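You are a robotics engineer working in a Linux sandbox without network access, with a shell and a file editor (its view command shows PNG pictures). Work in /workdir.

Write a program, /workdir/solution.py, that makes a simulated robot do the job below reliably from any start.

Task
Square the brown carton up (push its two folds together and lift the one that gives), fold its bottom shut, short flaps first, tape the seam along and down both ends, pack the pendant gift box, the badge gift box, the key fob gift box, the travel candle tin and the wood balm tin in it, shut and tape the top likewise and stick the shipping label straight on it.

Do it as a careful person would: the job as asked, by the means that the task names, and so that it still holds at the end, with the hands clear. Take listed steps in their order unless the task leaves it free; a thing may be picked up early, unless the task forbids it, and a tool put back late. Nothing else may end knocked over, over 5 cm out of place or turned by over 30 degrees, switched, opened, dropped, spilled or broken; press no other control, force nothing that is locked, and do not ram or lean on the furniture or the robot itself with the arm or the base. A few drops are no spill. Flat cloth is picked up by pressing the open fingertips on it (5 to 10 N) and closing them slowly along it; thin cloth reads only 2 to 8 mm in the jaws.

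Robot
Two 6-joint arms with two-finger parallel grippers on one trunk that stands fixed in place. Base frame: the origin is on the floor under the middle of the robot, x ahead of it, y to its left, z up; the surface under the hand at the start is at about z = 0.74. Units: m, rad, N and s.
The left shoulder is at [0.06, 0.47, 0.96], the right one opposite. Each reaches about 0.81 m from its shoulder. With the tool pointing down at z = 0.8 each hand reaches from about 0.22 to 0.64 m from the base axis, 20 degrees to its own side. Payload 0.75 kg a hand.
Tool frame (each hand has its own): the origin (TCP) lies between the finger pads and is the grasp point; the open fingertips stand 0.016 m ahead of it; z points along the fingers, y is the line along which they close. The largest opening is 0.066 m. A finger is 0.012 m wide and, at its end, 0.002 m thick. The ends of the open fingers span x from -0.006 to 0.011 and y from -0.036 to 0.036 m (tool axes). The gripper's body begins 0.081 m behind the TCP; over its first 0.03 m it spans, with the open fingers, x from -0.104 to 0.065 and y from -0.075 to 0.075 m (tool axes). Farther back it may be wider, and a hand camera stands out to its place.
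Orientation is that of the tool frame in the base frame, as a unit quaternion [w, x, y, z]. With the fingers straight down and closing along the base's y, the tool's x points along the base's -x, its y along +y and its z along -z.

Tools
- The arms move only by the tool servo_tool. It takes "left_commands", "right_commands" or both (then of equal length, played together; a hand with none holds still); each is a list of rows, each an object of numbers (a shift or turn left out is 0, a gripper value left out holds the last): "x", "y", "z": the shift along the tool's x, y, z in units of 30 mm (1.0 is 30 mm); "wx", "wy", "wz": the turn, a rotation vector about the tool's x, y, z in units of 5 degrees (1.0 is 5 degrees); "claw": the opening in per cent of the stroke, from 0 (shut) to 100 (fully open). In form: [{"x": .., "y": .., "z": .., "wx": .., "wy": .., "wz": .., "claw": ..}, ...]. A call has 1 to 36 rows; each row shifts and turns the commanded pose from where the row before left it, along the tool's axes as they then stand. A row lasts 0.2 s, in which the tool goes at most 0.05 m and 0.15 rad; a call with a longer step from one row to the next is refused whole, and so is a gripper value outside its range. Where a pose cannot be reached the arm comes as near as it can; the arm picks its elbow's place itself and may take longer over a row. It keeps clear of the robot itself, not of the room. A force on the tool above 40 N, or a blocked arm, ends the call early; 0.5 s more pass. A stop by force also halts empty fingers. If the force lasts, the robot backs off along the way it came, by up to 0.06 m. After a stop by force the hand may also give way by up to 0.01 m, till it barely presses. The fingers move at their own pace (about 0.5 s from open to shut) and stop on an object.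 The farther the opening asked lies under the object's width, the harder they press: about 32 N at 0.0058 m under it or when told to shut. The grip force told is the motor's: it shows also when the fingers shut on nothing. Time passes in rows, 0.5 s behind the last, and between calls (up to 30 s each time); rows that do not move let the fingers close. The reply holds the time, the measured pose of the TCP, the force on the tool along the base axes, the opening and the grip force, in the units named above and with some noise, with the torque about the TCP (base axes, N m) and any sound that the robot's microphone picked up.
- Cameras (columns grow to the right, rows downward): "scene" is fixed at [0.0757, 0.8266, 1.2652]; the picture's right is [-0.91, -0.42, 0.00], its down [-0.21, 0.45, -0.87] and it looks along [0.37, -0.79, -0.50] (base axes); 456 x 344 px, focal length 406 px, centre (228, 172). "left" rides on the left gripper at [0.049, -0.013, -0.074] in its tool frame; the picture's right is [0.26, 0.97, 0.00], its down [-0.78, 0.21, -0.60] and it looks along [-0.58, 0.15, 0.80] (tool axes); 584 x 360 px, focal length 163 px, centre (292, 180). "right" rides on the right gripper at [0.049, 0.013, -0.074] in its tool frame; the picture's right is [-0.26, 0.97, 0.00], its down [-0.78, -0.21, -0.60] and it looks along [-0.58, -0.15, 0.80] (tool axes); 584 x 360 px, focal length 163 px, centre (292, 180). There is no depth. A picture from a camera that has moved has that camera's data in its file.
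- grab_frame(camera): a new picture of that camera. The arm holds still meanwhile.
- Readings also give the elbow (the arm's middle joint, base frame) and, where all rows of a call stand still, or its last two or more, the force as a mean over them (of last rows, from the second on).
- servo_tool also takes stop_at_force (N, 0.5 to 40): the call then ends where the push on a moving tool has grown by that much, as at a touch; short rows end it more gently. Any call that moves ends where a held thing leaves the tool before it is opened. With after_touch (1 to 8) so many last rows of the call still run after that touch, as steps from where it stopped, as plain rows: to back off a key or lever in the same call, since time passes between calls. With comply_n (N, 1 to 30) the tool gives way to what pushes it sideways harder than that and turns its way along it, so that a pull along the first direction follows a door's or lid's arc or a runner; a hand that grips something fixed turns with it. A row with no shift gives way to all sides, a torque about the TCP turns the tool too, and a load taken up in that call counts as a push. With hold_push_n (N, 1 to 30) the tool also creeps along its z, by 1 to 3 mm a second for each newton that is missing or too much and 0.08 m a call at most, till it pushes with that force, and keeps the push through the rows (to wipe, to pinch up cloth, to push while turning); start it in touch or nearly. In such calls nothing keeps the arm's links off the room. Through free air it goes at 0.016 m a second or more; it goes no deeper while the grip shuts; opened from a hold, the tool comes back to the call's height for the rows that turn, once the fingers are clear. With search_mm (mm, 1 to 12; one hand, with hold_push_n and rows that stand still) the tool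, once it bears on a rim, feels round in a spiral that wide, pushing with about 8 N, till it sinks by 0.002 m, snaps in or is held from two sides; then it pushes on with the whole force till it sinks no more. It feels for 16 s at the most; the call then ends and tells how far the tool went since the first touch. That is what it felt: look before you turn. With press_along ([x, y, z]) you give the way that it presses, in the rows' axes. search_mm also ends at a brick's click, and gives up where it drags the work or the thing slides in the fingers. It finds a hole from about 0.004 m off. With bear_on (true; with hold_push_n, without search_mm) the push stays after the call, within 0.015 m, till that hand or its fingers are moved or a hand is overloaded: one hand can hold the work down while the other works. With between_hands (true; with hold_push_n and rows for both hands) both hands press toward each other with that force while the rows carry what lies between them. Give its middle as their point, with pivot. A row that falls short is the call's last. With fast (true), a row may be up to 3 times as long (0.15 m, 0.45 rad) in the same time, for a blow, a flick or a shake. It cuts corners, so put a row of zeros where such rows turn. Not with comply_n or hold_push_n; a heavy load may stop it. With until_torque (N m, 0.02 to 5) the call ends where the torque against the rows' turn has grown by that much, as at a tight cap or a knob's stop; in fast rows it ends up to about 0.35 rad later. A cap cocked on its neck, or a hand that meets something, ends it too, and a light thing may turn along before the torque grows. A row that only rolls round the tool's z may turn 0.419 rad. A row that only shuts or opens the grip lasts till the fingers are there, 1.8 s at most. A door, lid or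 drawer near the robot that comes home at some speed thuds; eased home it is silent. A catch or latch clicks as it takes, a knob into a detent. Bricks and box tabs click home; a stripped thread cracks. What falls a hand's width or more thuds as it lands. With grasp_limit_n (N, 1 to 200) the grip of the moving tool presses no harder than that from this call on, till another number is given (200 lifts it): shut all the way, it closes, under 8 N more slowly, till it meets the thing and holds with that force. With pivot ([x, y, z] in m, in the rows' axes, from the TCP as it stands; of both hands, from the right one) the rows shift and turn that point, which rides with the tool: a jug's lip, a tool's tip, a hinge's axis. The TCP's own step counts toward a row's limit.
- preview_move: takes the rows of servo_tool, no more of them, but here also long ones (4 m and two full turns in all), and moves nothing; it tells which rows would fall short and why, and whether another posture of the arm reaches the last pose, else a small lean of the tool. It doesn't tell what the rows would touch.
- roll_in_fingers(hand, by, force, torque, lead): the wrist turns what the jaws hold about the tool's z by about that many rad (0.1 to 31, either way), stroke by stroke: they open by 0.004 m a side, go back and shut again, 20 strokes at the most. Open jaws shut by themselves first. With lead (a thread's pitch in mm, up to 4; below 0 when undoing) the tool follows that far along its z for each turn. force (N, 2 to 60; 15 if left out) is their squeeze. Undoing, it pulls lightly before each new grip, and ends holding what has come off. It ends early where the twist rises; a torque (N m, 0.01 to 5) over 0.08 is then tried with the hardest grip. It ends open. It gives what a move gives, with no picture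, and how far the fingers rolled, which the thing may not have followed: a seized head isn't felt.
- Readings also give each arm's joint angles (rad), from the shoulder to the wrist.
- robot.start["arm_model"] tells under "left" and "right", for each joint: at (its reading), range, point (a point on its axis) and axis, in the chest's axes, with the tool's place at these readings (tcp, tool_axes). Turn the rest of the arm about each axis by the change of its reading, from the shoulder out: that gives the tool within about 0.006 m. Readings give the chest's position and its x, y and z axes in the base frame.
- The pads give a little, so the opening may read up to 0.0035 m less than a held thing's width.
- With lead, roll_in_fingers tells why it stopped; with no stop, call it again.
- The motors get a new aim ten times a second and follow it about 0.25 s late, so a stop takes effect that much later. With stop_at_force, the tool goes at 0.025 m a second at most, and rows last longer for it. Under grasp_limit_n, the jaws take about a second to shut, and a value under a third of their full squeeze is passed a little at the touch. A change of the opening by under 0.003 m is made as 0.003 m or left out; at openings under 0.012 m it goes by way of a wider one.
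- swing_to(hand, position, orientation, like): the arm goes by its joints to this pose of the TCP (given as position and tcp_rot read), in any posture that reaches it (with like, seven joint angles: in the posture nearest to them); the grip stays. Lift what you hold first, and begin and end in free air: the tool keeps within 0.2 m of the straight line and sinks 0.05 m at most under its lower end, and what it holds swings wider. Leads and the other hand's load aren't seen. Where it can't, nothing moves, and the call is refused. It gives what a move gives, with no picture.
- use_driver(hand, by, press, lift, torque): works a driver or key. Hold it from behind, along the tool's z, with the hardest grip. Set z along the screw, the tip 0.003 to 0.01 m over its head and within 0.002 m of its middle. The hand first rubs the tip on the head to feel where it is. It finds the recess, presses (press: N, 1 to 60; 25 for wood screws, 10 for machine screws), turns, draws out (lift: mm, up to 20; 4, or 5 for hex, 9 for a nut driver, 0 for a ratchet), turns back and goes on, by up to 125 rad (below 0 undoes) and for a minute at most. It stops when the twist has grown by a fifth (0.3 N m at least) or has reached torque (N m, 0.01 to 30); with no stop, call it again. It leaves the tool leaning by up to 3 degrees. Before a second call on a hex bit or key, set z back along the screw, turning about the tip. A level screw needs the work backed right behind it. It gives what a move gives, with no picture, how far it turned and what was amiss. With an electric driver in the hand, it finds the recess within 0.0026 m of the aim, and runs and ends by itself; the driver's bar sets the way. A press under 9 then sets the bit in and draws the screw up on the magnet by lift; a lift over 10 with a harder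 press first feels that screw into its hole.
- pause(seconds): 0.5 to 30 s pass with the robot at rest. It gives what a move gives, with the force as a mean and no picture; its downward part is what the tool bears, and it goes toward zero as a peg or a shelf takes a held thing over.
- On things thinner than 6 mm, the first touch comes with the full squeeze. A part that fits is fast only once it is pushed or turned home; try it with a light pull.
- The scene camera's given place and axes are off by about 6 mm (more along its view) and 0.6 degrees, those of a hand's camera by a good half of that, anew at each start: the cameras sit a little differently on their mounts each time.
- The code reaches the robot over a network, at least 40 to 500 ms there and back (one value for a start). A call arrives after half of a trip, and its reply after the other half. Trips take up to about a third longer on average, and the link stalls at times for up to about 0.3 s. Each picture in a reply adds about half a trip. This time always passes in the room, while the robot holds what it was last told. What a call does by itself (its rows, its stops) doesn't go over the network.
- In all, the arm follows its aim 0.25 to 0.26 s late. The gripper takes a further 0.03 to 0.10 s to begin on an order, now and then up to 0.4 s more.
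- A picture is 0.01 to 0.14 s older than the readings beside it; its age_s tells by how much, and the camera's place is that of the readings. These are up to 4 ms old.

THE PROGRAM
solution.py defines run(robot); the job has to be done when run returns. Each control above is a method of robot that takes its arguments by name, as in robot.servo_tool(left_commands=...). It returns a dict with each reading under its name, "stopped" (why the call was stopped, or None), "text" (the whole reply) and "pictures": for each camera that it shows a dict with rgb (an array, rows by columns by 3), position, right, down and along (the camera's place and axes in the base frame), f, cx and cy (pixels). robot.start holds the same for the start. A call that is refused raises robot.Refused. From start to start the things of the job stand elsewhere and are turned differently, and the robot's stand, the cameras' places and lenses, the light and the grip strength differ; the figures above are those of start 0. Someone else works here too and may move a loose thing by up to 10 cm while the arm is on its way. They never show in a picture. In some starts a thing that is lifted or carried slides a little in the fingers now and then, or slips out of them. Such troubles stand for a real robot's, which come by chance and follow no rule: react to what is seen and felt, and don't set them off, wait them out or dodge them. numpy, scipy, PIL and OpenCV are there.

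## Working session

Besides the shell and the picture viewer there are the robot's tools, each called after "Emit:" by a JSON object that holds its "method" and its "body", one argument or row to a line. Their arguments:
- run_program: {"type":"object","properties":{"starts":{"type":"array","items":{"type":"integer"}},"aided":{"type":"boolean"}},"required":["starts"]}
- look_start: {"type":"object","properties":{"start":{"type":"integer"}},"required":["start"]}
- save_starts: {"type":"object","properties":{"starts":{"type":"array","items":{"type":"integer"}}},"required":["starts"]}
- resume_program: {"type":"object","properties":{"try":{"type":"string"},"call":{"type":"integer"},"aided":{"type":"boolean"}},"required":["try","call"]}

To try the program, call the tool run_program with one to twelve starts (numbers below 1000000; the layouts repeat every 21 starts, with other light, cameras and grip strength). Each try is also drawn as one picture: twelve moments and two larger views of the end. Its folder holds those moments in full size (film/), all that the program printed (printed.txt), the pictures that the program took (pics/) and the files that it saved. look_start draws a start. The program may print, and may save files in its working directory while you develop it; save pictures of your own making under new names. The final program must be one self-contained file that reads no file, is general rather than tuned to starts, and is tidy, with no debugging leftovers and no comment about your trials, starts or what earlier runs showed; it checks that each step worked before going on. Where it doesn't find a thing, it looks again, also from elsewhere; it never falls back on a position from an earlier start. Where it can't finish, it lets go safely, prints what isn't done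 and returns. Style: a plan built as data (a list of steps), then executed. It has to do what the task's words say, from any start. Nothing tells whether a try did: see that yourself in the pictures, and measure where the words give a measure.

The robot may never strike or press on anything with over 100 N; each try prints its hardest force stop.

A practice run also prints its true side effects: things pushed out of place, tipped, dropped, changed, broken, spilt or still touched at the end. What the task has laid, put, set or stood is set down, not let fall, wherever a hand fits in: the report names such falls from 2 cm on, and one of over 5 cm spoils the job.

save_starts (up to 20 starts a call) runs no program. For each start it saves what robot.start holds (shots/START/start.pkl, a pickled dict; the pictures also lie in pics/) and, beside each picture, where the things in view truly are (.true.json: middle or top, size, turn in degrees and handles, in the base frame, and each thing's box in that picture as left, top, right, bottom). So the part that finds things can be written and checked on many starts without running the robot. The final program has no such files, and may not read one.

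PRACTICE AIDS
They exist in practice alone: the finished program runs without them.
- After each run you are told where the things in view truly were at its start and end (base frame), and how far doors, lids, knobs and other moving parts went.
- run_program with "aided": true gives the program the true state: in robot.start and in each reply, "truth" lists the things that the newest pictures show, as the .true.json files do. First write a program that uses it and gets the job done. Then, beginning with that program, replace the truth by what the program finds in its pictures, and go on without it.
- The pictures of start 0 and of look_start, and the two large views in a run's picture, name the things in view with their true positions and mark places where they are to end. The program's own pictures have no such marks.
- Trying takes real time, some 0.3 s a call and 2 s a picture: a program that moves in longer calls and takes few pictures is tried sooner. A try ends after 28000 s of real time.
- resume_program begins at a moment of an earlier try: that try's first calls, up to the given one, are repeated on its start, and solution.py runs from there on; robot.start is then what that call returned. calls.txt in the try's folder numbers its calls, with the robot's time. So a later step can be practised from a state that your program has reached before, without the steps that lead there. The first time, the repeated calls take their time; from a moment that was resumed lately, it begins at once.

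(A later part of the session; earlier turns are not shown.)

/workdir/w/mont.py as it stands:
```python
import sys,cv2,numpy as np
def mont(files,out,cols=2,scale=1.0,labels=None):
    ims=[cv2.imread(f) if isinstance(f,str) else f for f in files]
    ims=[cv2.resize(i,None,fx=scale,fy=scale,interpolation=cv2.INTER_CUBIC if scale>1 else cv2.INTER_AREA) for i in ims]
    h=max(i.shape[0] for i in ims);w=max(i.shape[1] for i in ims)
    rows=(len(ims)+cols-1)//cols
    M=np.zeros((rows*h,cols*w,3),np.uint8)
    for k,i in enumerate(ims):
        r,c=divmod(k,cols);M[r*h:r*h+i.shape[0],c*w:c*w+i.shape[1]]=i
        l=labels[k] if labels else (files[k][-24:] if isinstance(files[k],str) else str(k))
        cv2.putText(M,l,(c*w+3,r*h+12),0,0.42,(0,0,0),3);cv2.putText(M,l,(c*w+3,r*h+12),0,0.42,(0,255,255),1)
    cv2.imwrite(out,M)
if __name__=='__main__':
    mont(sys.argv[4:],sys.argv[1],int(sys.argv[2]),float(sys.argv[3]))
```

Emit:
{"method": "run_program", "body": {
  "starts": [189,190,191,192,195,201,207,210,211,212,213,222]
}}

```text
start 189: the program ran to its end; ended at 1193 s after 757 calls; force stops 0; side effects: none; picture: runs/120_start189/film.png
truly, at the start (base frame, m): brown carton middle [0.369, 0.123, 0.742], turned -97.0 degrees; pendant gift box middle [0.305, 0.301, 0.753], turned -88.0 degrees; brown carton inside top [0.325, 0.128, 0.818], turned -97.0 degrees; badge gift box middle [0.337, 0.39, 0.756], turned -115.0 degrees; key fob gift box middle [0.374, 0.298, 0.751], turned -90.0 degrees; travel candle tin middle [0.453, 0.42, 0.759], turned -74.0 degrees; wood balm tin middle [0.322, -0.409, 0.752], turned -76.0 degrees; shipping label middle [0.559, 0.384, 0.815], turned -76.0 degrees; brown carton back bottom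 flap middle [0.262, -0.015, 0.751], turned to 0.0 degrees (shut 90.0, open 0.0); brown carton back wall middle [0.35, -0.026, 0.751], turned to 178.0 degrees (shut 90.0, open 0.0); label feeder middle [0.584, 0.39, 0.777], turned -76.0 degrees; brown carton back top flap middle [0.439, -0.037, 0.751], turned to 0.0 degrees (shut 90.0, open 0.0); brown carton front bottom flap middle [0.281, 0.133, 0.742], turned to 0.0 degrees (shut 90.0, open 0.0); brown carton left bottom flap middle [0.289, 0.168, 0.748], turned to 0.0 degrees (shut 90.0, open 0.0); brown carton left wall middle [0.373, 0.157, 0.748], turned to 2.0 degrees (shut 90.0, open 0.0); brown carton front top flap middle [0.457, 0.112, 0.742], turned to 0.0 degrees (shut 90.0, open 0.0)
truly, at the end (base frame, m): brown carton middle [0.464, -0.029, 0.792], turned -44.0 degrees; shipping label middle [0.436, -0.063, 0.845], turned -133.0 degrees; red tape gun middle [0.456, -0.284, 0.769], turned 4.0 degrees; brown carton back top flap middle [0.389, -0.116, 0.843], turned to 90.4 degrees (shut 90.0, open 0.0); label feeder middle [0.584, 0.39, 0.777], turned -76.0 degrees; brown carton back wall middle [0.363, -0.144, 0.792], turned to 92.6 degrees (shut 90.0, open 0.0); brown carton right top flap middle [0.466, -0.139, 0.834], turned to 97.8 degrees (shut 90.0, open 0.0); brown carton right wall middle [0.494, -0.164, 0.792], turned to 87.4 degrees (shut 90.0, open 0.0); brown carton front top flap middle [0.438, -0.056, 0.843], turned to 90.5 degrees (shut 90.0, open 0.0); brown carton left top flap middle [0.361, -0.034, 0.834], turned to 97.8 degrees (shut 90.0, open 0.0)
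truly, parts that move: brown carton back bottom flap turns from 90 (shut) to 0 (open) degrees: 0 at the start, 0 to 90.5 on the way, 90.2 at the end; brown carton back wall turns from 90 (shut) to 0 (open) degrees: 178 at the start, 45 to 178 on the way, 92.6 at the end; brown carton back top flap turns from 90 (shut) to 0 (open) degrees: 0 at the start, -78.6 to 90.6 on the way, 90.4 at the end; brown carton front bottom flap turns from 90 (shut) to 0 (open) degrees: 0 at the start, 0 to 90.5 on the way, 90.2 at the end; brown carton left bottom flap turns from 90 (shut) to 0 (open) degrees: 0 at the start, 0 to 172 on the way, 93.9 at the end; brown carton left wall turns from 90 (shut) to 0 (open) degrees: 2 at the start, 2 to 135 on the way, 87.4 at the end; brown carton front top flap turns from 90 (shut) to 0 (open) degrees: 0 at the start, -74.7 to 90.5 on the way, 90.5 at the end; brown carton left top flap turns from 90 (shut) to 0 (open) degrees: 0 at the start, 0 to 172 on the way, 97.8 at the end
Could not pack the travel candle tin: the travel candle tin has slipped from the hand.
The carton is packed, taped and labelled.

start 190: the program ran to its end; ended at 1108 s after 751 calls; force stops 0; side effects: none; picture: runs/120_start190/film.png
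truly, at the start (base frame, m): brown carton middle [0.396, 0.104, 0.742], turned -77.0 degrees; pendant gift box middle [0.313, 0.293, 0.753], turned -87.0 degrees; brown carton inside top [0.353, 0.094, 0.818], turned -77.0 degrees; badge gift box middle [0.294, 0.399, 0.756], turned -114.0 degrees; key fob gift box middle [0.428, 0.289, 0.751], turned -84.0 degrees; travel candle tin middle [0.387, 0.386, 0.759], turned -90.0 degrees; wood balm tin middle [0.414, -0.441, 0.752], turned -93.0 degrees; shipping label middle [0.516, 0.389, 0.815], turned -98.0 degrees; brown carton back bottom flap middle [0.345, -0.062, 0.751], turned to 0.0 degrees (shut 90.0, open 0.0); brown carton front bottom flap middle [0.31, 0.084, 0.742], turned to 0.0 degrees (shut 90.0, open 0.0); brown carton back wall middle [0.431, -0.041, 0.751], turned to 178.0 degrees (shut 90.0, open 0.0); brown carton left bottom flap middle [0.306, 0.119, 0.748], turned to 0.0 degrees (shut 90.0, open 0.0); brown carton left wall middle [0.388, 0.139, 0.748], turned to 2.0 degrees (shut 90.0, open 0.0); brown carton back top flap middle [0.518, -0.021, 0.751], turned to 0.0 degrees (shut 90.0, open 0.0); label feeder middle [0.542, 0.386, 0.777], turned -98.0 degrees; brown carton front top flap middle [0.483, 0.125, 0.742], turned to 0.0 degrees (shut 90.0, open 0.0)
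truly, at the end (base frame, m): brown carton middle [0.457, -0.026, 0.792], turned -44.0 degrees; shipping label middle [0.429, -0.063, 0.845], turned -133.0 degrees; label feeder middle [0.542, 0.386, 0.777], turned -98.0 degrees; red tape gun middle [0.462, -0.268, 0.769], turned 5.0 degrees; brown carton back top flap middle [0.381, -0.113, 0.843], turned to 90.3 degrees (shut 90.0, open 0.0); brown carton back wall middle [0.355, -0.141, 0.792], turned to 92.4 degrees (shut 90.0, open 0.0); brown carton right wall middle [0.486, -0.161, 0.792], turned to 87.6 degrees (shut 90.0, open 0.0); brown carton front top flap middle [0.431, -0.053, 0.843], turned to 90.4 degrees (shut 90.0, open 0.0); brown carton left top flap middle [0.354, -0.031, 0.835], turned to 95.8 degrees (shut 90.0, open 0.0)
truly, parts that move: brown carton back bottom flap turns from 90 (shut) to 0 (open) degrees: 0 at the start, 0 to 90.5 on the way, 90.3 at the end; brown carton front bottom flap turns from 90 (shut) to 0 (open) degrees: 0 at the start, 0 to 90.5 on the way, 90.1 at the end; brown carton back wall turns from 90 (shut) to 0 (open) degrees: 178 at the start, 45 to 178 on the way, 92.4 at the end; brown carton left bottom flap turns from 90 (shut) to 0 (open) degrees: 0 at the start, 0 to 172 on the way, 91.6 at the end; brown carton left wall turns from 90 (shut) to 0 (open) degrees: 2 at the start, 2 to 135 on the way, 87.6 at the end; brown carton back top flap turns from 90 (shut) to 0 (open) degrees: 0 at the start, -77.6 to 90.5 on the way, 90.3 at the end; brown carton front top flap turns from 90 (shut) to 0 (open) degrees: 0 at the start, -75.6 to 90.5 on the way, 90.4 at the end; brown carton left top flap turns from 90 (shut) to 0 (open) degrees: 0 at the start, 0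 to 172 on the way, 95.8 at the end
The carton is packed, taped and labelled.

start 191: the program ran to its end; ended at 1209 s after 726 calls; force stops 0; side effects: none; picture: runs/120_start191/film.png
truly, at the start (base frame, m): brown carton middle [0.48, 0.103, 0.742], turned -115.0 degrees; pendant gift box middle [0.355, 0.309, 0.753], turned -100.0 degrees; brown carton inside top [0.44, 0.122, 0.818], turned -115.0 degrees; badge gift box middle [0.441, 0.414, 0.756], turned -115.0 degrees; key fob gift box middle [0.484, 0.3, 0.751], turned -106.0 degrees; travel candle tin middle [0.577, 0.385, 0.759], turned -77.0 degrees; wood balm tin middle [0.595, -0.412, 0.752], turned -123.0 degrees; shipping label middle [0.675, 0.254, 0.815], turned -87.0 degrees; brown carton back bottom flap middle [0.336, 0.005, 0.751], turned to 0.0 degrees (shut 90.0, open 0.0); brown carton right bottom flap middle [0.324, -0.028, 0.744], turned to -0.0 degrees (shut 90.0, open 0.0); brown carton back wall middle [0.416, -0.033, 0.751], turned to 178.0 degrees (shut 90.0, open 0.0); brown carton back top flap middle [0.496, -0.071, 0.751], turned to 0.0 degrees (shut 90.0, open 0.0); brown carton front bottom flap middle [0.4, 0.141, 0.742], turned to 0.0 degrees (shut 90.0, open 0.0); brown carton left bottom flap middle [0.419, 0.171, 0.748], turned to 0.0 degrees (shut 90.0, open 0.0); brown carton left wall middle [0.496, 0.135, 0.748], turned to 2.0 degrees (shut 90.0, open 0.0); brown carton front top flap middle [0.561, 0.065, 0.742], turned to 0.0 degrees (shut 90.0, open 0.0)
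truly, at the end (base frame, m): brown carton middle [0.457, -0.028, 0.792], turned -42.0 degrees; shipping label middle [0.429, -0.065, 0.845], turned -131.0 degrees; red tape gun middle [0.488, -0.283, 0.769], turned 6.0 degrees; brown carton back wall middle [0.358, -0.145, 0.792], turned to 92.3 degrees (shut 90.0, open 0.0); brown carton back top flap middle [0.383, -0.117, 0.843], turned to 90.3 degrees (shut 90.0, open 0.0); brown carton right wall middle [0.49, -0.162, 0.792], turned to 87.7 degrees (shut 90.0, open 0.0); brown carton front top flap middle [0.431, -0.056, 0.843], turned to 90.4 degrees (shut 90.0, open 0.0); brown carton left top flap middle [0.354, -0.036, 0.836], turned to 95.5 degrees (shut 90.0, open 0.0)
truly, parts that move: brown carton back bottom flap turns from 90 (shut) to 0 (open) degrees: 0 at the start, 0 to 90.5 on the way, 90.3 at the end; brown carton right bottom flap turns from 90 (shut) to 0 (open) degrees: -0 at the start, -0 to 172 on the way, 92.4 at the end; brown carton back wall turns from 90 (shut) to 0 (open) degrees: 178 at the start, 45 to 178 on the way, 92.3 at the end; brown carton back top flap turns from 90 (shut) to 0 (open) degrees: 0 at the start, -79.5 to 90.5 on the way, 90.3 at the end; brown carton front bottom flap turns from 90 (shut) to 0 (open) degrees: 0 at the start, 0 to 90.5 on the way, 90.2 at the end; brown carton left bottom flap turns from 90 (shut) to 0 (open) degrees: 0 at the start, 0 to 172 on the way, 93.8 at the end; brown carton left wall turns from 90 (shut) to 0 (open) degrees: 2 at the start, 2 to 135 on the way, 87.7 at the end; brown carton front top flap turns from 90 (shut) to 0 (open) degrees: 0 at the start, -76 to 90.5 on the way, 90.4 at the end
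The carton is packed, taped and labelled.

start 192: the program ran to its end; ended at 1275 s after 793 calls; force stops 1, the hardest at 40 N; side effects: none; picture: runs/120_start192/film.png
truly, at the start (base frame, m): brown carton middle [0.391, 0.121, 0.742], turned -74.0 degrees; pendant gift box middle [0.346, 0.309, 0.753], turned -72.0 degrees; brown carton inside top [0.349, 0.109, 0.818], turned -74.0 degrees; badge gift box middle [0.292, 0.403, 0.756], turned -103.0 degrees; key fob gift box middle [0.441, 0.336, 0.751], turned -98.0 degrees; travel candle tin middle [0.418, 0.423, 0.759], turned -100.0 degrees; wood balm tin middle [0.551, -0.4, 0.752], turned -93.0 degrees; shipping label middle [0.555, 0.34, 0.815], turned -60.0 degrees; brown carton back bottom flap middle [0.348, -0.047, 0.751], turned to 0.0 degrees (shut 90.0, open 0.0); brown carton front bottom flap middle [0.306, 0.097, 0.742], turned to 0.0 degrees (shut 90.0, open 0.0); brown carton left bottom flap middle [0.3, 0.131, 0.748], turned to 0.0 degrees (shut 90.0, open 0.0); brown carton right bottom flap middle [0.361, -0.08, 0.744], turned to -0.0 degrees (shut 90.0, open 0.0); brown carton back wall middle [0.433, -0.023, 0.751], turned to 178.0 degrees (shut 90.0, open 0.0); brown carton left wall middle [0.382, 0.155, 0.748], turned to 2.0 degrees (shut 90.0, open 0.0); brown carton back top flap middle [0.518, 0.002, 0.751], turned to 0.0 degrees (shut 90.0, open 0.0); brown carton front top flap middle [0.477, 0.146, 0.742], turned to 0.0 degrees (shut 90.0, open 0.0)
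truly, at the end (base frame, m): brown carton middle [0.455, -0.027, 0.792], turned -42.0 degrees; shipping label middle [0.426, -0.064, 0.845], turned -132.0 degrees; red tape gun middle [0.457, -0.273, 0.769], turned 6.0 degrees; brown carton back top flap middle [0.382, -0.116, 0.843], turned to 90.2 degrees (shut 90.0, open 0.0); brown carton back wall middle [0.356, -0.145, 0.792], turned to 92.6 degrees (shut 90.0, open 0.0); label feeder middle [0.577, 0.353, 0.777], turned -60.0 degrees; brown carton right wall middle [0.488, -0.161, 0.792], turned to 87.4 degrees (shut 90.0, open 0.0); brown carton front top flap middle [0.429, -0.055, 0.843], turned to 90.5 degrees (shut 90.0, open 0.0); brown carton left top flap middle [0.352, -0.035, 0.835], turned to 96.7 degrees (shut 90.0, open 0.0)
truly, parts that move: brown carton back bottom flap turns from 90 (shut) to 0 (open) degrees: 0 at the start, 0 to 90.5 on the way, 90 at the end; brown carton front bottom flap turns from 90 (shut) to 0 (open) degrees: 0 at the start, 0 to 90.5 on the way, 90.1 at the end; brown carton left bottom flap turns from 90 (shut) to 0 (open) degrees: 0 at the start, 0 to 172 on the way, 92.4 at the end; brown carton right bottom flap turns from 90 (shut) to 0 (open) degrees: -0 at the start, -0 to 172 on the way, 91.9 at the end; brown carton back wall turns from 90 (shut) to 0 (open) degrees: 178 at the start, 45 to 178 on the way, 92.6 at the end; brown carton left wall turns from 90 (shut) to 0 (open) degrees: 2 at the start, 2 to 135 on the way, 87.4 at the end; brown carton back top flap turns from 90 (shut) to 0 (open) degrees: 0 at the start, -77.5 to 90.5 on the way, 90.2 at the end; brown carton front top flap turns from 90 (shut) to 0 (open) degrees: 0 at the start, -77.7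 to 90.5 on the way, 90.5 at the end
Could not pack the pendant gift box: the pendant gift box has been moved.
The carton is packed, taped and labelled.

start 195: the program ran to its end; ended at 1200 s after 790 calls; force stops 0; side effects: none; picture: runs/120_start195/film.png
truly, at the start (base frame, m): brown carton middle [0.425, 0.105, 0.742], turned -90.0 degrees; pendant gift box middle [0.31, 0.295, 0.753], turned -86.0 degrees; brown carton inside top [0.38, 0.105, 0.818], turned -90.0 degrees; badge gift box middle [0.315, 0.39, 0.756], turned -96.0 degrees; key fob gift box middle [0.395, 0.3, 0.751], turned -93.0 degrees; travel candle tin middle [0.405, 0.4, 0.759], turned -90.0 degrees; wood balm tin middle [0.435, -0.39, 0.752], turned -90.0 degrees; shipping label middle [0.54, 0.34, 0.815], turned -90.0 degrees; brown carton back bottom flap middle [0.336, -0.045, 0.751], turned to 0.0 degrees (shut 90.0, open 0.0); brown carton front bottom flap middle [0.336, 0.105, 0.742], turned to 0.0 degrees (shut 90.0, open 0.0); brown carton back wall middle [0.425, -0.045, 0.751], turned to 178.0 degrees (shut 90.0, open 0.0); brown carton left bottom flap middle [0.34, 0.14, 0.748], turned to 0.0 degrees (shut 90.0, open 0.0); label feeder middle [0.566, 0.34, 0.777], turned -90.0 degrees; brown carton left wall middle [0.425, 0.14, 0.748], turned to 2.0 degrees (shut 90.0, open 0.0); brown carton back top flap middle [0.514, -0.045, 0.751], turned to 0.0 degrees (shut 90.0, open 0.0); brown carton front top flap middle [0.514, 0.105, 0.742], turned to 0.0 degrees (shut 90.0, open 0.0)
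truly, at the end (base frame, m): brown carton middle [0.748, -0.255, 0.792], turned -19.0 degrees; shipping label middle [0.54, 0.34, 0.815], turned -90.0 degrees; red tape gun middle [0.456, -0.271, 0.769], turned 7.0 degrees; label feeder middle [0.566, 0.34, 0.777], turned -90.0 degrees; brown carton left wall middle [0.62, -0.292, 0.792], turned to 87.5 degrees (shut 90.0, open 0.0); brown carton left top flap middle [0.657, -0.303, 0.836], turned to 95.5 degrees (shut 90.0, open 0.0); brown carton back top flap middle [0.713, -0.373, 0.866], turned to 53.3 degrees (shut 90.0, open 0.0); brown carton back wall middle [0.703, -0.402, 0.792], turned to 92.5 degrees (shut 90.0, open 0.0); brown carton front top flap middle [0.738, -0.284, 0.866], turned to 53.3 degrees (shut 90.0, open 0.0)
truly, parts that move: brown carton back bottom flap turns from 90 (shut) to 0 (open) degrees: 0 at the start, 0 to 90.5 on the way, 90.2 at the end; brown carton front bottom flap turns from 90 (shut) to 0 (open) degrees: 0 at the start, 0 to 90.5 on the way, 90.1 at the end; brown carton back wall turns from 90 (shut) to 0 (open) degrees: 178 at the start, 45 to 178 on the way, 92.5 at the end; brown carton left bottom flap turns from 90 (shut) to 0 (open) degrees: 0 at the start, 0 to 172 on the way, 91.8 at the end; brown carton left wall turns from 90 (shut) to 0 (open) degrees: 2 at the start, 2 to 135 on the way, 87.5 at the end; brown carton back top flap turns from 90 (shut) to 0 (open) degrees: 0 at the start, -81.2 to 90.5 on the way, 53.3 at the end; brown carton front top flap turns from 90 (shut) to 0 (open) degrees: 0 at the start, -74.4 to 90.5 on the way, 53.3 at the end; brown carton left top flap turns from 90 (shut) to 0 (open) degrees: 0 at the start, 0 to 172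 on the way, 95.5 at the end
Could not pack the wood balm tin: the wood balm tin has been moved.
Could not tape the top: the carton does not look as it should.
Could not tape the top: the carton does not look as it should.
Could not tape the top: the carton does not look as it should.
Could not tape the top: the carton does not look as it should.
Could not tape the top: the carton does not look as it should.
Not done: tape the top; lay the label on; press the label down

start 201: the program ran to its end; ended at 1235 s after 754 calls; force stops 0; side effects: none; picture: runs/120_start201/film.png
truly, at the start (base frame, m): brown carton middle [0.425, 0.105, 0.742], turned -90.0 degrees; pendant gift box middle [0.31, 0.295, 0.753], turned -86.0 degrees; brown carton inside top [0.38, 0.105, 0.818], turned -90.0 degrees; badge gift box middle [0.315, 0.39, 0.756], turned -96.0 degrees; key fob gift box middle [0.395, 0.3, 0.751], turned -93.0 degrees; travel candle tin middle [0.405, 0.4, 0.759], turned -90.0 degrees; wood balm tin middle [0.435, -0.39, 0.752], turned -90.0 degrees; shipping label middle [0.54, 0.34, 0.815], turned -90.0 degrees; brown carton back bottom flap middle [0.336, -0.045, 0.751], turned to 0.0 degrees (shut 90.0, open 0.0); brown carton left bottom flap middle [0.34, 0.14, 0.748], turned to 0.0 degrees (shut 90.0, open 0.0); brown carton back wall middle [0.425, -0.045, 0.751], turned to 178.0 degrees (shut 90.0, open 0.0); brown carton left wall middle [0.425, 0.14, 0.748], turned to 2.0 degrees (shut 90.0, open 0.0); label feeder middle [0.566, 0.34, 0.777], turned -90.0 degrees; brown carton front bottom flap middle [0.336, 0.105, 0.742], turned to 0.0 degrees (shut 90.0, open 0.0); brown carton left top flap middle [0.51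, 0.14, 0.748], turned to 0.0 degrees (shut 90.0, open 0.0); brown carton back top flap middle [0.514, -0.045, 0.751], turned to 0.0 degrees (shut 90.0, open 0.0)
truly, at the end (base frame, m): brown carton middle [0.457, -0.026, 0.792], turned -43.0 degrees; shipping label middle [0.431, -0.062, 0.845], turned -131.0 degrees; red tape gun middle [0.44, -0.288, 0.769], turned 4.0 degrees; label feeder middle [0.566, 0.34, 0.777], turned -90.0 degrees; brown carton back top flap middle [0.383, -0.114, 0.843], turned to 90.3 degrees (shut 90.0, open 0.0); brown carton back wall middle [0.356, -0.142, 0.792], turned to 92.4 degrees (shut 90.0, open 0.0); brown carton right wall middle [0.488, -0.16, 0.792], turned to 87.6 degrees (shut 90.0, open 0.0); brown carton front top flap middle [0.431, -0.053, 0.843], turned to 90.5 degrees (shut 90.0, open 0.0); brown carton left top flap middle [0.354, -0.032, 0.834], turned to 98.0 degrees (shut 90.0, open 0.0)
truly, parts that move: brown carton back bottom flap turns from 90 (shut) to 0 (open) degrees: 0 at the start, 0 to 90.5 on the way, 90 at the end; brown carton left bottom flap turns from 90 (shut) to 0 (open) degrees: 0 at the start, 0 to 172 on the way, 92.2 at the end; brown carton back wall turns from 90 (shut) to 0 (open) degrees: 178 at the start, 45 to 178 on the way, 92.4 at the end; brown carton left wall turns from 90 (shut) to 0 (open) degrees: 2 at the start, 2 to 135 on the way, 87.6 at the end; brown carton front bottom flap turns from 90 (shut) to 0 (open) degrees: 0 at the start, 0 to 90.5 on the way, 90.1 at the end; brown carton left top flap turns from 90 (shut) to 0 (open) degrees: 0 at the start, 0 to 172 on the way, 98 at the end; brown carton back top flap turns from 90 (shut) to 0 (open) degrees: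 0 at the start, -78.6 to 90.5 on the way, 90.3 at the end; brown carton front top flap turns from 90 (shut) to 0 (open) degrees: 0 at the start, -76.1 to 90.6 on the way, 90.5 at the end
The carton is packed, taped and labelled.

start 207: the program ran to its end; ended at 1133 s after 779 calls; force stops 0; side effects: none; picture: runs/120_start207/film.png
truly, at the start (base frame, m): brown carton middle [0.425, 0.105, 0.742], turned -90.0 degrees; pendant gift box middle [0.31, 0.295, 0.753], turned -86.0 degrees; brown carton inside top [0.38, 0.105, 0.818], turned -90.0 degrees; badge gift box middle [0.315, 0.39, 0.756], turned -96.0 degrees; key fob gift box middle [0.395, 0.3, 0.751], turned -93.0 degrees; travel candle tin middle [0.405, 0.4, 0.759], turned -90.0 degrees; wood balm tin middle [0.435, -0.39, 0.752], turned -90.0 degrees; shipping label middle [0.54, 0.34, 0.815], turned -90.0 degrees; label feeder middle [0.566, 0.34, 0.777], turned -90.0 degrees; brown carton back bottom flap middle [0.336, -0.045, 0.751], turned to 0.0 degrees (shut 90.0, open 0.0); brown carton back wall middle [0.425, -0.045, 0.751], turned to 178.0 degrees (shut 90.0, open 0.0); brown carton left bottom flap middle [0.34, 0.14, 0.748], turned to 0.0 degrees (shut 90.0, open 0.0); brown carton left wall middle [0.425, 0.14, 0.748], turned to 2.0 degrees (shut 90.0, open 0.0); brown carton front bottom flap middle [0.336, 0.105, 0.742], turned to 0.0 degrees (shut 90.0, open 0.0); brown carton left top flap middle [0.51, 0.14, 0.748], turned to 0.0 degrees (shut 90.0, open 0.0); brown carton back top flap middle [0.514, -0.045, 0.751], turned to 0.0 degrees (shut 90.0, open 0.0)
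truly, at the end (base frame, m): brown carton middle [0.462, -0.032, 0.792], turned -44.0 degrees; shipping label middle [0.434, -0.065, 0.845], turned -134.0 degrees; red tape gun middle [0.456, -0.274, 0.769], turned 6.0 degrees; label feeder middle [0.566, 0.34, 0.777], turned -90.0 degrees; brown carton back top flap middle [0.386, -0.119, 0.843], turned to 90.4 degrees (shut 90.0, open 0.0); brown carton back wall middle [0.359, -0.147, 0.792], turned to 92.5 degrees (shut 90.0, open 0.0); brown carton right top flap middle [0.462, -0.142, 0.834], turned to 97.4 degrees (shut 90.0, open 0.0); brown carton right wall middle [0.491, -0.167, 0.792], turned to 87.5 degrees (shut 90.0, open 0.0); brown carton front top flap middle [0.435, -0.059, 0.843], turned to 90.5 degrees (shut 90.0, open 0.0); brown carton left top flap middle [0.358, -0.037, 0.834], turned to 97.5 degrees (shut 90.0, open 0.0)
truly, parts that move: brown carton back bottom flap turns from 90 (shut) to 0 (open) degrees: 0 at the start, -0.5 to 90.5 on the way, 90.4 at the end; brown carton back wall turns from 90 (shut) to 0 (open) degrees: 178 at the start, 45 to 178 on the way, 92.5 at the end; brown carton left bottom flap turns from 90 (shut) to 0 (open) degrees: 0 at the start, 0 to 172 on the way, 93.8 at the end; brown carton left wall turns from 90 (shut) to 0 (open) degrees: 2 at the start, 2 to 135 on the way, 87.5 at the end; brown carton front bottom flap turns from 90 (shut) to 0 (open) degrees: 0 at the start, -0.6 to 90.5 on the way, 90.2 at the end; brown carton left top flap turns from 90 (shut) to 0 (open) degrees: 0 at the start, 0 to 172 on the way, 97.5 at the end; brown carton back top flap turns from 90 (shut) to 0 (open) degrees: 0 at the start, -75.9 to 90.5 on the way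, 90.4 at the end; brown carton front top flap turns from 90 (shut) to 0 (open) degrees: 0 at the start, -75.1 to 90.5 on the way, 90.5 at the end
The carton is packed, taped and labelled.

start 210: the program ran to its end; ended at 1382 s after 779 calls; force stops 0; side effects: none; picture: runs/120_start210/film.png
truly, at the start (base frame, m): brown carton middle [0.369, 0.123, 0.742], turned -97.0 degrees; pendant gift box middle [0.305, 0.301, 0.753], turned -88.0 degrees; brown carton inside top [0.325, 0.128, 0.818], turned -97.0 degrees; badge gift box middle [0.337, 0.39, 0.756], turned -115.0 degrees; key fob gift box middle [0.374, 0.298, 0.751], turned -90.0 degrees; travel candle tin middle [0.453, 0.42, 0.759], turned -74.0 degrees; wood balm tin middle [0.322, -0.409, 0.752], turned -76.0 degrees; shipping label middle [0.559, 0.384, 0.815], turned -76.0 degrees; brown carton back wall middle [0.35, -0.026, 0.751], turned to 178.0 degrees (shut 90.0, open 0.0); brown carton back top flap middle [0.439, -0.037, 0.751], turned to 0.0 degrees (shut 90.0, open 0.0); brown carton back bottom flap middle [0.262, -0.015, 0.751], turned to 0.0 degrees (shut 90.0, open 0.0); brown carton front top flap middle [0.457, 0.112, 0.742], turned to 0.0 degrees (shut 90.0, open 0.0); brown carton left wall middle [0.373, 0.157, 0.748], turned to 2.0 degrees (shut 90.0, open 0.0); brown carton front bottom flap middle [0.281, 0.133, 0.742], turned to 0.0 degrees (shut 90.0, open 0.0); brown carton left bottom flap middle [0.289, 0.168, 0.748], turned to 0.0 degrees (shut 90.0, open 0.0); brown carton left top flap middle [0.457, 0.147, 0.748], turned to 0.0 degrees (shut 90.0, open 0.0)
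truly, at the end (base frame, m): brown carton middle [0.468, -0.025, 0.792], turned -45.0 degrees; shipping label middle [0.443, -0.057, 0.845], turned -134.0 degrees; red tape gun middle [0.453, -0.278, 0.769], turned 7.0 degrees; label feeder middle [0.584, 0.39, 0.777], turned -76.0 degrees; brown carton back top flap middle [0.39, -0.11, 0.843], turned to 90.3 degrees (shut 90.0, open 0.0); brown carton back wall middle [0.363, -0.137, 0.792], turned to 92.4 degrees (shut 90.0, open 0.0); brown carton front top flap middle [0.441, -0.052, 0.843], turned to 90.5 degrees (shut 90.0, open 0.0); brown carton left top flap middle [0.364, -0.027, 0.833], turned to 98.7 degrees (shut 90.0, open 0.0)
truly, parts that move: brown carton back wall turns from 90 (shut) to 0 (open) degrees: 178 at the start, 45 to 178 on the way, 92.4 at the end; brown carton back top flap turns from 90 (shut) to 0 (open) degrees: 0 at the start, -80 to 90.6 on the way, 90.3 at the end; brown carton back bottom flap turns from 90 (shut) to 0 (open) degrees: 0 at the start, 0 to 90.6 on the way, 90.4 at the end; brown carton front top flap turns from 90 (shut) to 0 (open) degrees: 0 at the start, -76.9 to 90.5 on the way, 90.5 at the end; brown carton left wall turns from 90 (shut) to 0 (open) degrees: 2 at the start, 2 to 135 on the way, 87.6 at the end; brown carton front bottom flap turns from 90 (shut) to 0 (open) degrees: 0 at the start, 0 to 90.5 on the way, 90.1 at the end; brown carton left bottom flap turns from 90 (shut) to 0 (open) degrees: 0 at the start, 0 to 172 on the way, 94.8 at the end; brown carton left top flap turns from 90 (shut) to 0 (open) degrees: 0 at the start, 0 to 172 on the way, 98.7 at the end
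The carton is packed, taped and labelled.

start 211: the program ran to its end; ended at 1106 s after 726 calls; force stops 0; side effects: none; picture: runs/120_start211/film.png
truly, at the start (base frame, m): brown carton middle [0.396, 0.104, 0.742], turned -77.0 degrees; pendant gift box middle [0.313, 0.293, 0.753], turned -87.0 degrees; brown carton inside top [0.353, 0.094, 0.818], turned -77.0 degrees; badge gift box middle [0.294, 0.399, 0.756], turned -114.0 degrees; key fob gift box middle [0.428, 0.289, 0.751], turned -84.0 degrees; travel candle tin middle [0.387, 0.386, 0.759], turned -90.0 degrees; wood balm tin middle [0.414, -0.441, 0.752], turned -93.0 degrees; shipping label middle [0.516, 0.389, 0.815], turned -98.0 degrees; brown carton back bottom flap middle [0.345, -0.062, 0.751], turned to 0.0 degrees (shut 90.0, open 0.0); brown carton front bottom flap middle [0.31, 0.084, 0.742], turned to 0.0 degrees (shut 90.0, open 0.0); brown carton left bottom flap middle [0.306, 0.119, 0.748], turned to 0.0 degrees (shut 90.0, open 0.0); brown carton back wall middle [0.431, -0.041, 0.751], turned to 178.0 degrees (shut 90.0, open 0.0); brown carton left wall middle [0.388, 0.139, 0.748], turned to 2.0 degrees (shut 90.0, open 0.0); brown carton back top flap middle [0.518, -0.021, 0.751], turned to 0.0 degrees (shut 90.0, open 0.0); brown carton front top flap middle [0.483, 0.125, 0.742], turned to 0.0 degrees (shut 90.0, open 0.0); brown carton left top flap middle [0.471, 0.158, 0.748], turned to 0.0 degrees (shut 90.0, open 0.0)
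truly, at the end (base frame, m): brown carton middle [0.457, -0.023, 0.792], turned -44.0 degrees; shipping label middle [0.428, -0.059, 0.845], turned -132.0 degrees; red tape gun middle [0.455, -0.282, 0.769], turned 4.0 degrees; label feeder middle [0.542, 0.386, 0.777], turned -98.0 degrees; brown carton back top flap middle [0.382, -0.111, 0.843], turned to 90.3 degrees (shut 90.0, open 0.0); brown carton back wall middle [0.356, -0.139, 0.792], turned to 92.5 degrees (shut 90.0, open 0.0); brown carton right wall middle [0.488, -0.158, 0.792], turned to 87.5 degrees (shut 90.0, open 0.0); brown carton front top flap middle [0.431, -0.051, 0.843], turned to 90.4 degrees (shut 90.0, open 0.0); brown carton left top flap middle [0.354, -0.029, 0.836], turned to 94.9 degrees (shut 90.0, open 0.0)
truly, parts that move: brown carton back bottom flap turns from 90 (shut) to 0 (open) degrees: 0 at the start, 0 to 90.5 on the way, 90.4 at the end; brown carton front bottom flap turns from 90 (shut) to 0 (open) degrees: 0 at the start, 0 to 90.5 on the way, 90.2 at the end; brown carton left bottom flap turns from 90 (shut) to 0 (open) degrees: 0 at the start, 0 to 172 on the way, 94.1 at the end; brown carton back wall turns from 90 (shut) to 0 (open) degrees: 178 at the start, 45 to 178 on the way, 92.5 at the end; brown carton left wall turns from 90 (shut) to 0 (open) degrees: 2 at the start, 2 to 135 on the way, 87.5 at the end; brown carton back top flap turns from 90 (shut) to 0 (open) degrees: 0 at the start, -80.3 to 90.5 on the way, 90.3 at the end; brown carton front top flap turns from 90 (shut) to 0 (open) degrees: 0 at the start, -76.4 to 90.5 on the way, 90.4 at the end; brown carton left top flap turns from 90 (shut) to 0 (open) degrees: 0 at the start, 0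 to 172 on the way, 94.9 at the end
The carton is packed, taped and labelled.

start 212: the program ran to its end; ended at 1178 s after 783 calls; force stops 0; side effects: none; picture: runs/120_start212/film.png
truly, at the start (base frame, m): brown carton middle [0.48, 0.103, 0.742], turned -115.0 degrees; pendant gift box middle [0.355, 0.309, 0.753], turned -100.0 degrees; brown carton inside top [0.44, 0.122, 0.818], turned -115.0 degrees; badge gift box middle [0.441, 0.414, 0.756], turned -115.0 degrees; key fob gift box middle [0.484, 0.3, 0.751], turned -106.0 degrees; travel candle tin middle [0.577, 0.385, 0.759], turned -77.0 degrees; wood balm tin middle [0.595, -0.412, 0.752], turned -123.0 degrees; shipping label middle [0.675, 0.254, 0.815], turned -87.0 degrees; brown carton back bottom flap middle [0.336, 0.005, 0.751], turned to 0.0 degrees (shut 90.0, open 0.0); brown carton back wall middle [0.416, -0.033, 0.751], turned to 178.0 degrees (shut 90.0, open 0.0); brown carton left bottom flap middle [0.419, 0.171, 0.748], turned to 0.0 degrees (shut 90.0, open 0.0); brown carton back top flap middle [0.496, -0.071, 0.751], turned to 0.0 degrees (shut 90.0, open 0.0); brown carton front bottom flap middle [0.4, 0.141, 0.742], turned to 0.0 degrees (shut 90.0, open 0.0); brown carton left wall middle [0.496, 0.135, 0.748], turned to 2.0 degrees (shut 90.0, open 0.0); label feeder middle [0.701, 0.255, 0.777], turned -87.0 degrees; brown carton left top flap middle [0.572, 0.098, 0.748], turned to 0.0 degrees (shut 90.0, open 0.0)
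truly, at the end (base frame, m): brown carton middle [0.46, -0.031, 0.792], turned -45.0 degrees; shipping label middle [0.43, -0.067, 0.845], turned -134.0 degrees; red tape gun middle [0.498, -0.278, 0.769], turned 7.0 degrees; brown carton back top flap middle [0.383, -0.117, 0.843], turned to 90.3 degrees (shut 90.0, open 0.0); brown carton back wall middle [0.356, -0.145, 0.792], turned to 92.6 degrees (shut 90.0, open 0.0); brown carton right wall middle [0.487, -0.167, 0.792], turned to 87.4 degrees (shut 90.0, open 0.0); brown carton back bottom flap middle [0.383, -0.117, 0.742], turned to 90.0 degrees (shut 90.0, open 0.0); brown carton front top flap middle [0.433, -0.058, 0.843], turned to 90.5 degrees (shut 90.0, open 0.0); brown carton left top flap middle [0.356, -0.035, 0.834], turned to 97.1 degrees (shut 90.0, open 0.0)
truly, parts that move: brown carton back bottom flap turns from 90 (shut) to 0 (open) degrees: 0 at the start, 0 to 90.5 on the way, 90 at the end; brown carton back wall turns from 90 (shut) to 0 (open) degrees: 178 at the start, 45 to 178 on the way, 92.6 at the end; brown carton left bottom flap turns from 90 (shut) to 0 (open) degrees: 0 at the start, 0 to 172 on the way, 92.9 at the end; brown carton back top flap turns from 90 (shut) to 0 (open) degrees: 0 at the start, -79 to 90.5 on the way, 90.3 at the end; brown carton front bottom flap turns from 90 (shut) to 0 (open) degrees: 0 at the start, 0 to 90.5 on the way, 90.2 at the end; brown carton left wall turns from 90 (shut) to 0 (open) degrees: 2 at the start, 2 to 135 on the way, 87.4 at the end; brown carton left top flap turns from 90 (shut) to 0 (open) degrees: 0 at the start, 0 to 172 on the way, 97.1 at the end; brown carton front top flap turns from 90 (shut) to 0 (open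) degrees: 0 at the start, -76.9 to 90.5 on the way, 90.5 at the end
Could not pack the travel candle tin: the travel candle tin has been moved.
Could not pack the wood balm tin: the wood balm tin has slipped from the hand.
The carton is packed, taped and labelled.

start 213: the program ran to its end; ended at 1177 s after 801 calls; force stops 0; side effects: none; picture: runs/120_start213/film.png
truly, at the start (base frame, m): brown carton middle [0.391, 0.121, 0.742], turned -74.0 degrees; pendant gift box middle [0.346, 0.309, 0.753], turned -72.0 degrees; brown carton inside top [0.349, 0.109, 0.818], turned -74.0 degrees; badge gift box middle [0.292, 0.403, 0.756], turned -103.0 degrees; key fob gift box middle [0.441, 0.336, 0.751], turned -98.0 degrees; travel candle tin middle [0.418, 0.423, 0.759], turned -100.0 degrees; wood balm tin middle [0.551, -0.4, 0.752], turned -93.0 degrees; shipping label middle [0.555, 0.34, 0.815], turned -60.0 degrees; label feeder middle [0.577, 0.353, 0.777], turned -60.0 degrees; brown carton back bottom flap middle [0.348, -0.047, 0.751], turned to 0.0 degrees (shut 90.0, open 0.0); brown carton front bottom flap middle [0.306, 0.097, 0.742], turned to 0.0 degrees (shut 90.0, open 0.0); brown carton left bottom flap middle [0.3, 0.131, 0.748], turned to 0.0 degrees (shut 90.0, open 0.0); brown carton back wall middle [0.433, -0.023, 0.751], turned to 178.0 degrees (shut 90.0, open 0.0); brown carton left wall middle [0.382, 0.155, 0.748], turned to 2.0 degrees (shut 90.0, open 0.0); brown carton left top flap middle [0.463, 0.179, 0.748], turned to 0.0 degrees (shut 90.0, open 0.0); brown carton back top flap middle [0.518, 0.002, 0.751], turned to 0.0 degrees (shut 90.0, open 0.0)
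truly, at the end (base frame, m): brown carton middle [0.453, -0.023, 0.792], turned -41.0 degrees; shipping label middle [0.428, -0.058, 0.845], turned -130.0 degrees; red tape gun middle [0.456, -0.28, 0.769], turned 6.0 degrees; label feeder middle [0.577, 0.353, 0.777], turned -60.0 degrees; brown carton back wall middle [0.357, -0.143, 0.792], turned to 92.5 degrees (shut 90.0, open 0.0); brown carton back top flap middle [0.382, -0.114, 0.843], turned to 90.2 degrees (shut 90.0, open 0.0); brown carton back bottom flap middle [0.382, -0.114, 0.742], turned to 90.0 degrees (shut 90.0, open 0.0); brown carton front top flap middle [0.428, -0.052, 0.843], turned to 90.4 degrees (shut 90.0, open 0.0); brown carton left top flap middle [0.35, -0.033, 0.836], turned to 95.4 degrees (shut 90.0, open 0.0)
truly, parts that move: brown carton back bottom flap turns from 90 (shut) to 0 (open) degrees: 0 at the start, 0 to 90.5 on the way, 90 at the end; brown carton front bottom flap turns from 90 (shut) to 0 (open) degrees: 0 at the start, 0 to 90.5 on the way, 90.1 at the end; brown carton left bottom flap turns from 90 (shut) to 0 (open) degrees: 0 at the start, 0 to 172 on the way, 92.6 at the end; brown carton back wall turns from 90 (shut) to 0 (open) degrees: 178 at the start, 45 to 178 on the way, 92.5 at the end; brown carton left wall turns from 90 (shut) to 0 (open) degrees: 2 at the start, 2 to 135 on the way, 87.5 at the end; brown carton left top flap turns from 90 (shut) to 0 (open) degrees: 0 at the start, 0 to 172 on the way, 95.4 at the end; brown carton back top flap turns from 90 (shut) to 0 (open) degrees: 0 at the start, -78.6 to 90.5 on the way, 90.2 at the end; brown carton front top flap turns from 90 (shut) to 0 (open) degrees: 0 at the start, -76.1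 to 90.5 on the way, 90.4 at the end
The carton is packed, taped and labelled.

start 222: the program ran to its end; ended at 1223 s after 829 calls; force stops 1, the hardest at 40 N; side effects: none; picture: runs/120_start222/film.png
truly, at the start (base frame, m): brown carton middle [0.425, 0.105, 0.742], turned -90.0 degrees; pendant gift box middle [0.31, 0.295, 0.753], turned -86.0 degrees; brown carton inside top [0.38, 0.105, 0.818], turned -90.0 degrees; badge gift box middle [0.315, 0.39, 0.756], turned -96.0 degrees; key fob gift box middle [0.395, 0.3, 0.751], turned -93.0 degrees; travel candle tin middle [0.405, 0.4, 0.759], turned -90.0 degrees; wood balm tin middle [0.435, -0.39, 0.752], turned -90.0 degrees; shipping label middle [0.54, 0.34, 0.815], turned -90.0 degrees; brown carton back bottom flap middle [0.336, -0.045, 0.751], turned to 0.0 degrees (shut 90.0, open 0.0); brown carton front bottom flap middle [0.336, 0.105, 0.742], turned to 0.0 degrees (shut 90.0, open 0.0); brown carton back wall middle [0.425, -0.045, 0.751], turned to 178.0 degrees (shut 90.0, open 0.0); brown carton left bottom flap middle [0.34, 0.14, 0.748], turned to 0.0 degrees (shut 90.0, open 0.0); label feeder middle [0.566, 0.34, 0.777], turned -90.0 degrees; brown carton left wall middle [0.425, 0.14, 0.748], turned to 2.0 degrees (shut 90.0, open 0.0); brown carton back top flap middle [0.514, -0.045, 0.751], turned to 0.0 degrees (shut 90.0, open 0.0); brown carton front top flap middle [0.514, 0.105, 0.742], turned to 0.0 degrees (shut 90.0, open 0.0)
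truly, at the end (base frame, m): brown carton middle [0.463, -0.022, 0.792], turned -44.0 degrees; shipping label middle [0.434, -0.055, 0.845], turned -133.0 degrees; red tape gun middle [0.455, -0.285, 0.769], turned 4.0 degrees; label feeder middle [0.566, 0.34, 0.777], turned -90.0 degrees; brown carton back wall middle [0.362, -0.138, 0.792], turned to 92.5 degrees (shut 90.0, open 0.0); brown carton back top flap middle [0.388, -0.11, 0.843], turned to 90.3 degrees (shut 90.0, open 0.0); brown carton right wall middle [0.494, -0.157, 0.792], turned to 87.5 degrees (shut 90.0, open 0.0); brown carton front top flap middle [0.437, -0.05, 0.843], turned to 90.4 degrees (shut 90.0, open 0.0); brown carton left top flap middle [0.36, -0.028, 0.835], turned to 96.3 degrees (shut 90.0, open 0.0)
truly, parts that move: brown carton back bottom flap turns from 90 (shut) to 0 (open) degrees: 0 at the start, 0 to 90.5 on the way, 90 at the end; brown carton front bottom flap turns from 90 (shut) to 0 (open) degrees: 0 at the start, 0 to 90.5 on the way, 90.1 at the end; brown carton back wall turns from 90 (shut) to 0 (open) degrees: 178 at the start, 45 to 178 on the way, 92.5 at the end; brown carton left bottom flap turns from 90 (shut) to 0 (open) degrees: 0 at the start, 0 to 172 on the way, 92.1 at the end; brown carton left wall turns from 90 (shut) to 0 (open) degrees: 2 at the start, 2 to 135 on the way, 87.5 at the end; brown carton back top flap turns from 90 (shut) to 0 (open) degrees: 0 at the start, -79.3 to 90.5 on the way, 90.3 at the end; brown carton front top flap turns from 90 (shut) to 0 (open) degrees: 0 at the start, -77.1 to 90.5 on the way, 90.4 at the end; brown carton left top flap turns from 90 (shut) to 0 (open) degrees: 0 at the start, 0 to 172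 on the way, 96.3 at the end
The carton is packed, taped and labelled.
```

```bash
cd /workdir && cat runs/120_start195/printed.txt | tail -12; wc -l runs/120_start195/calls.txt; ls runs/120_start195/pics | tail -40 | grep png | tr '\n' ' '; cat /tmp/ls.py; cat /tmp/crop.py
```

```text
Could not pack the wood balm tin: the wood balm tin has been moved.
Could not tape the top: the carton does not look as it should.
Could not tape the top: the carton does not look as it should.
Could not tape the top: the carton does not look as it should.
Could not tape the top: the carton does not look as it should.
Could not tape the top: the carton does not look as it should.
Not done: tape the top; lay the label on; press the label down
790 runs/120_start195/calls.txt
739_right.png 748_right.png 758_right.png 771_right.png 773_right.png 776_right.png 783_left.png 784_right.png 794_left.png 795_right.png 796_scene.png 806_left.png 807_right.png 808_scene.png 818_left.png 819_right.png 820_scene.png 830_left.png 831_right.png 832_scene.png import sys,glob,json,os
d=f'/workdir/runs/{sys.argv[1]}';a,b=int(sys.argv[2]),int(sys.argv[3])
P=sorted((int(os.path.basename(f).split('_')[0]),os.path.basename(f)[:-5],json.load(open(f))) for f in glob.glob(d+'/pics/*.json'))
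print(' | '.join(f"{n} {[round(x*100) for x in j['position']]}" for k,n,j in P if a<=k<=b))
import sys,cv2
sys.path.insert(0,'/workdir/w')
from mont import mont
fs=sys.argv[3:];mont([cv2.imread('/workdir/runs/'+f.split(':')[0]+'/pics/'+f.split(':')[1]+'.png')[:250,112:472] for f in fs],'/workdir/w/a.png',int(sys.argv[1]),float(sys.argv[2]),[f.split('start')[-1] for f in fs])
```

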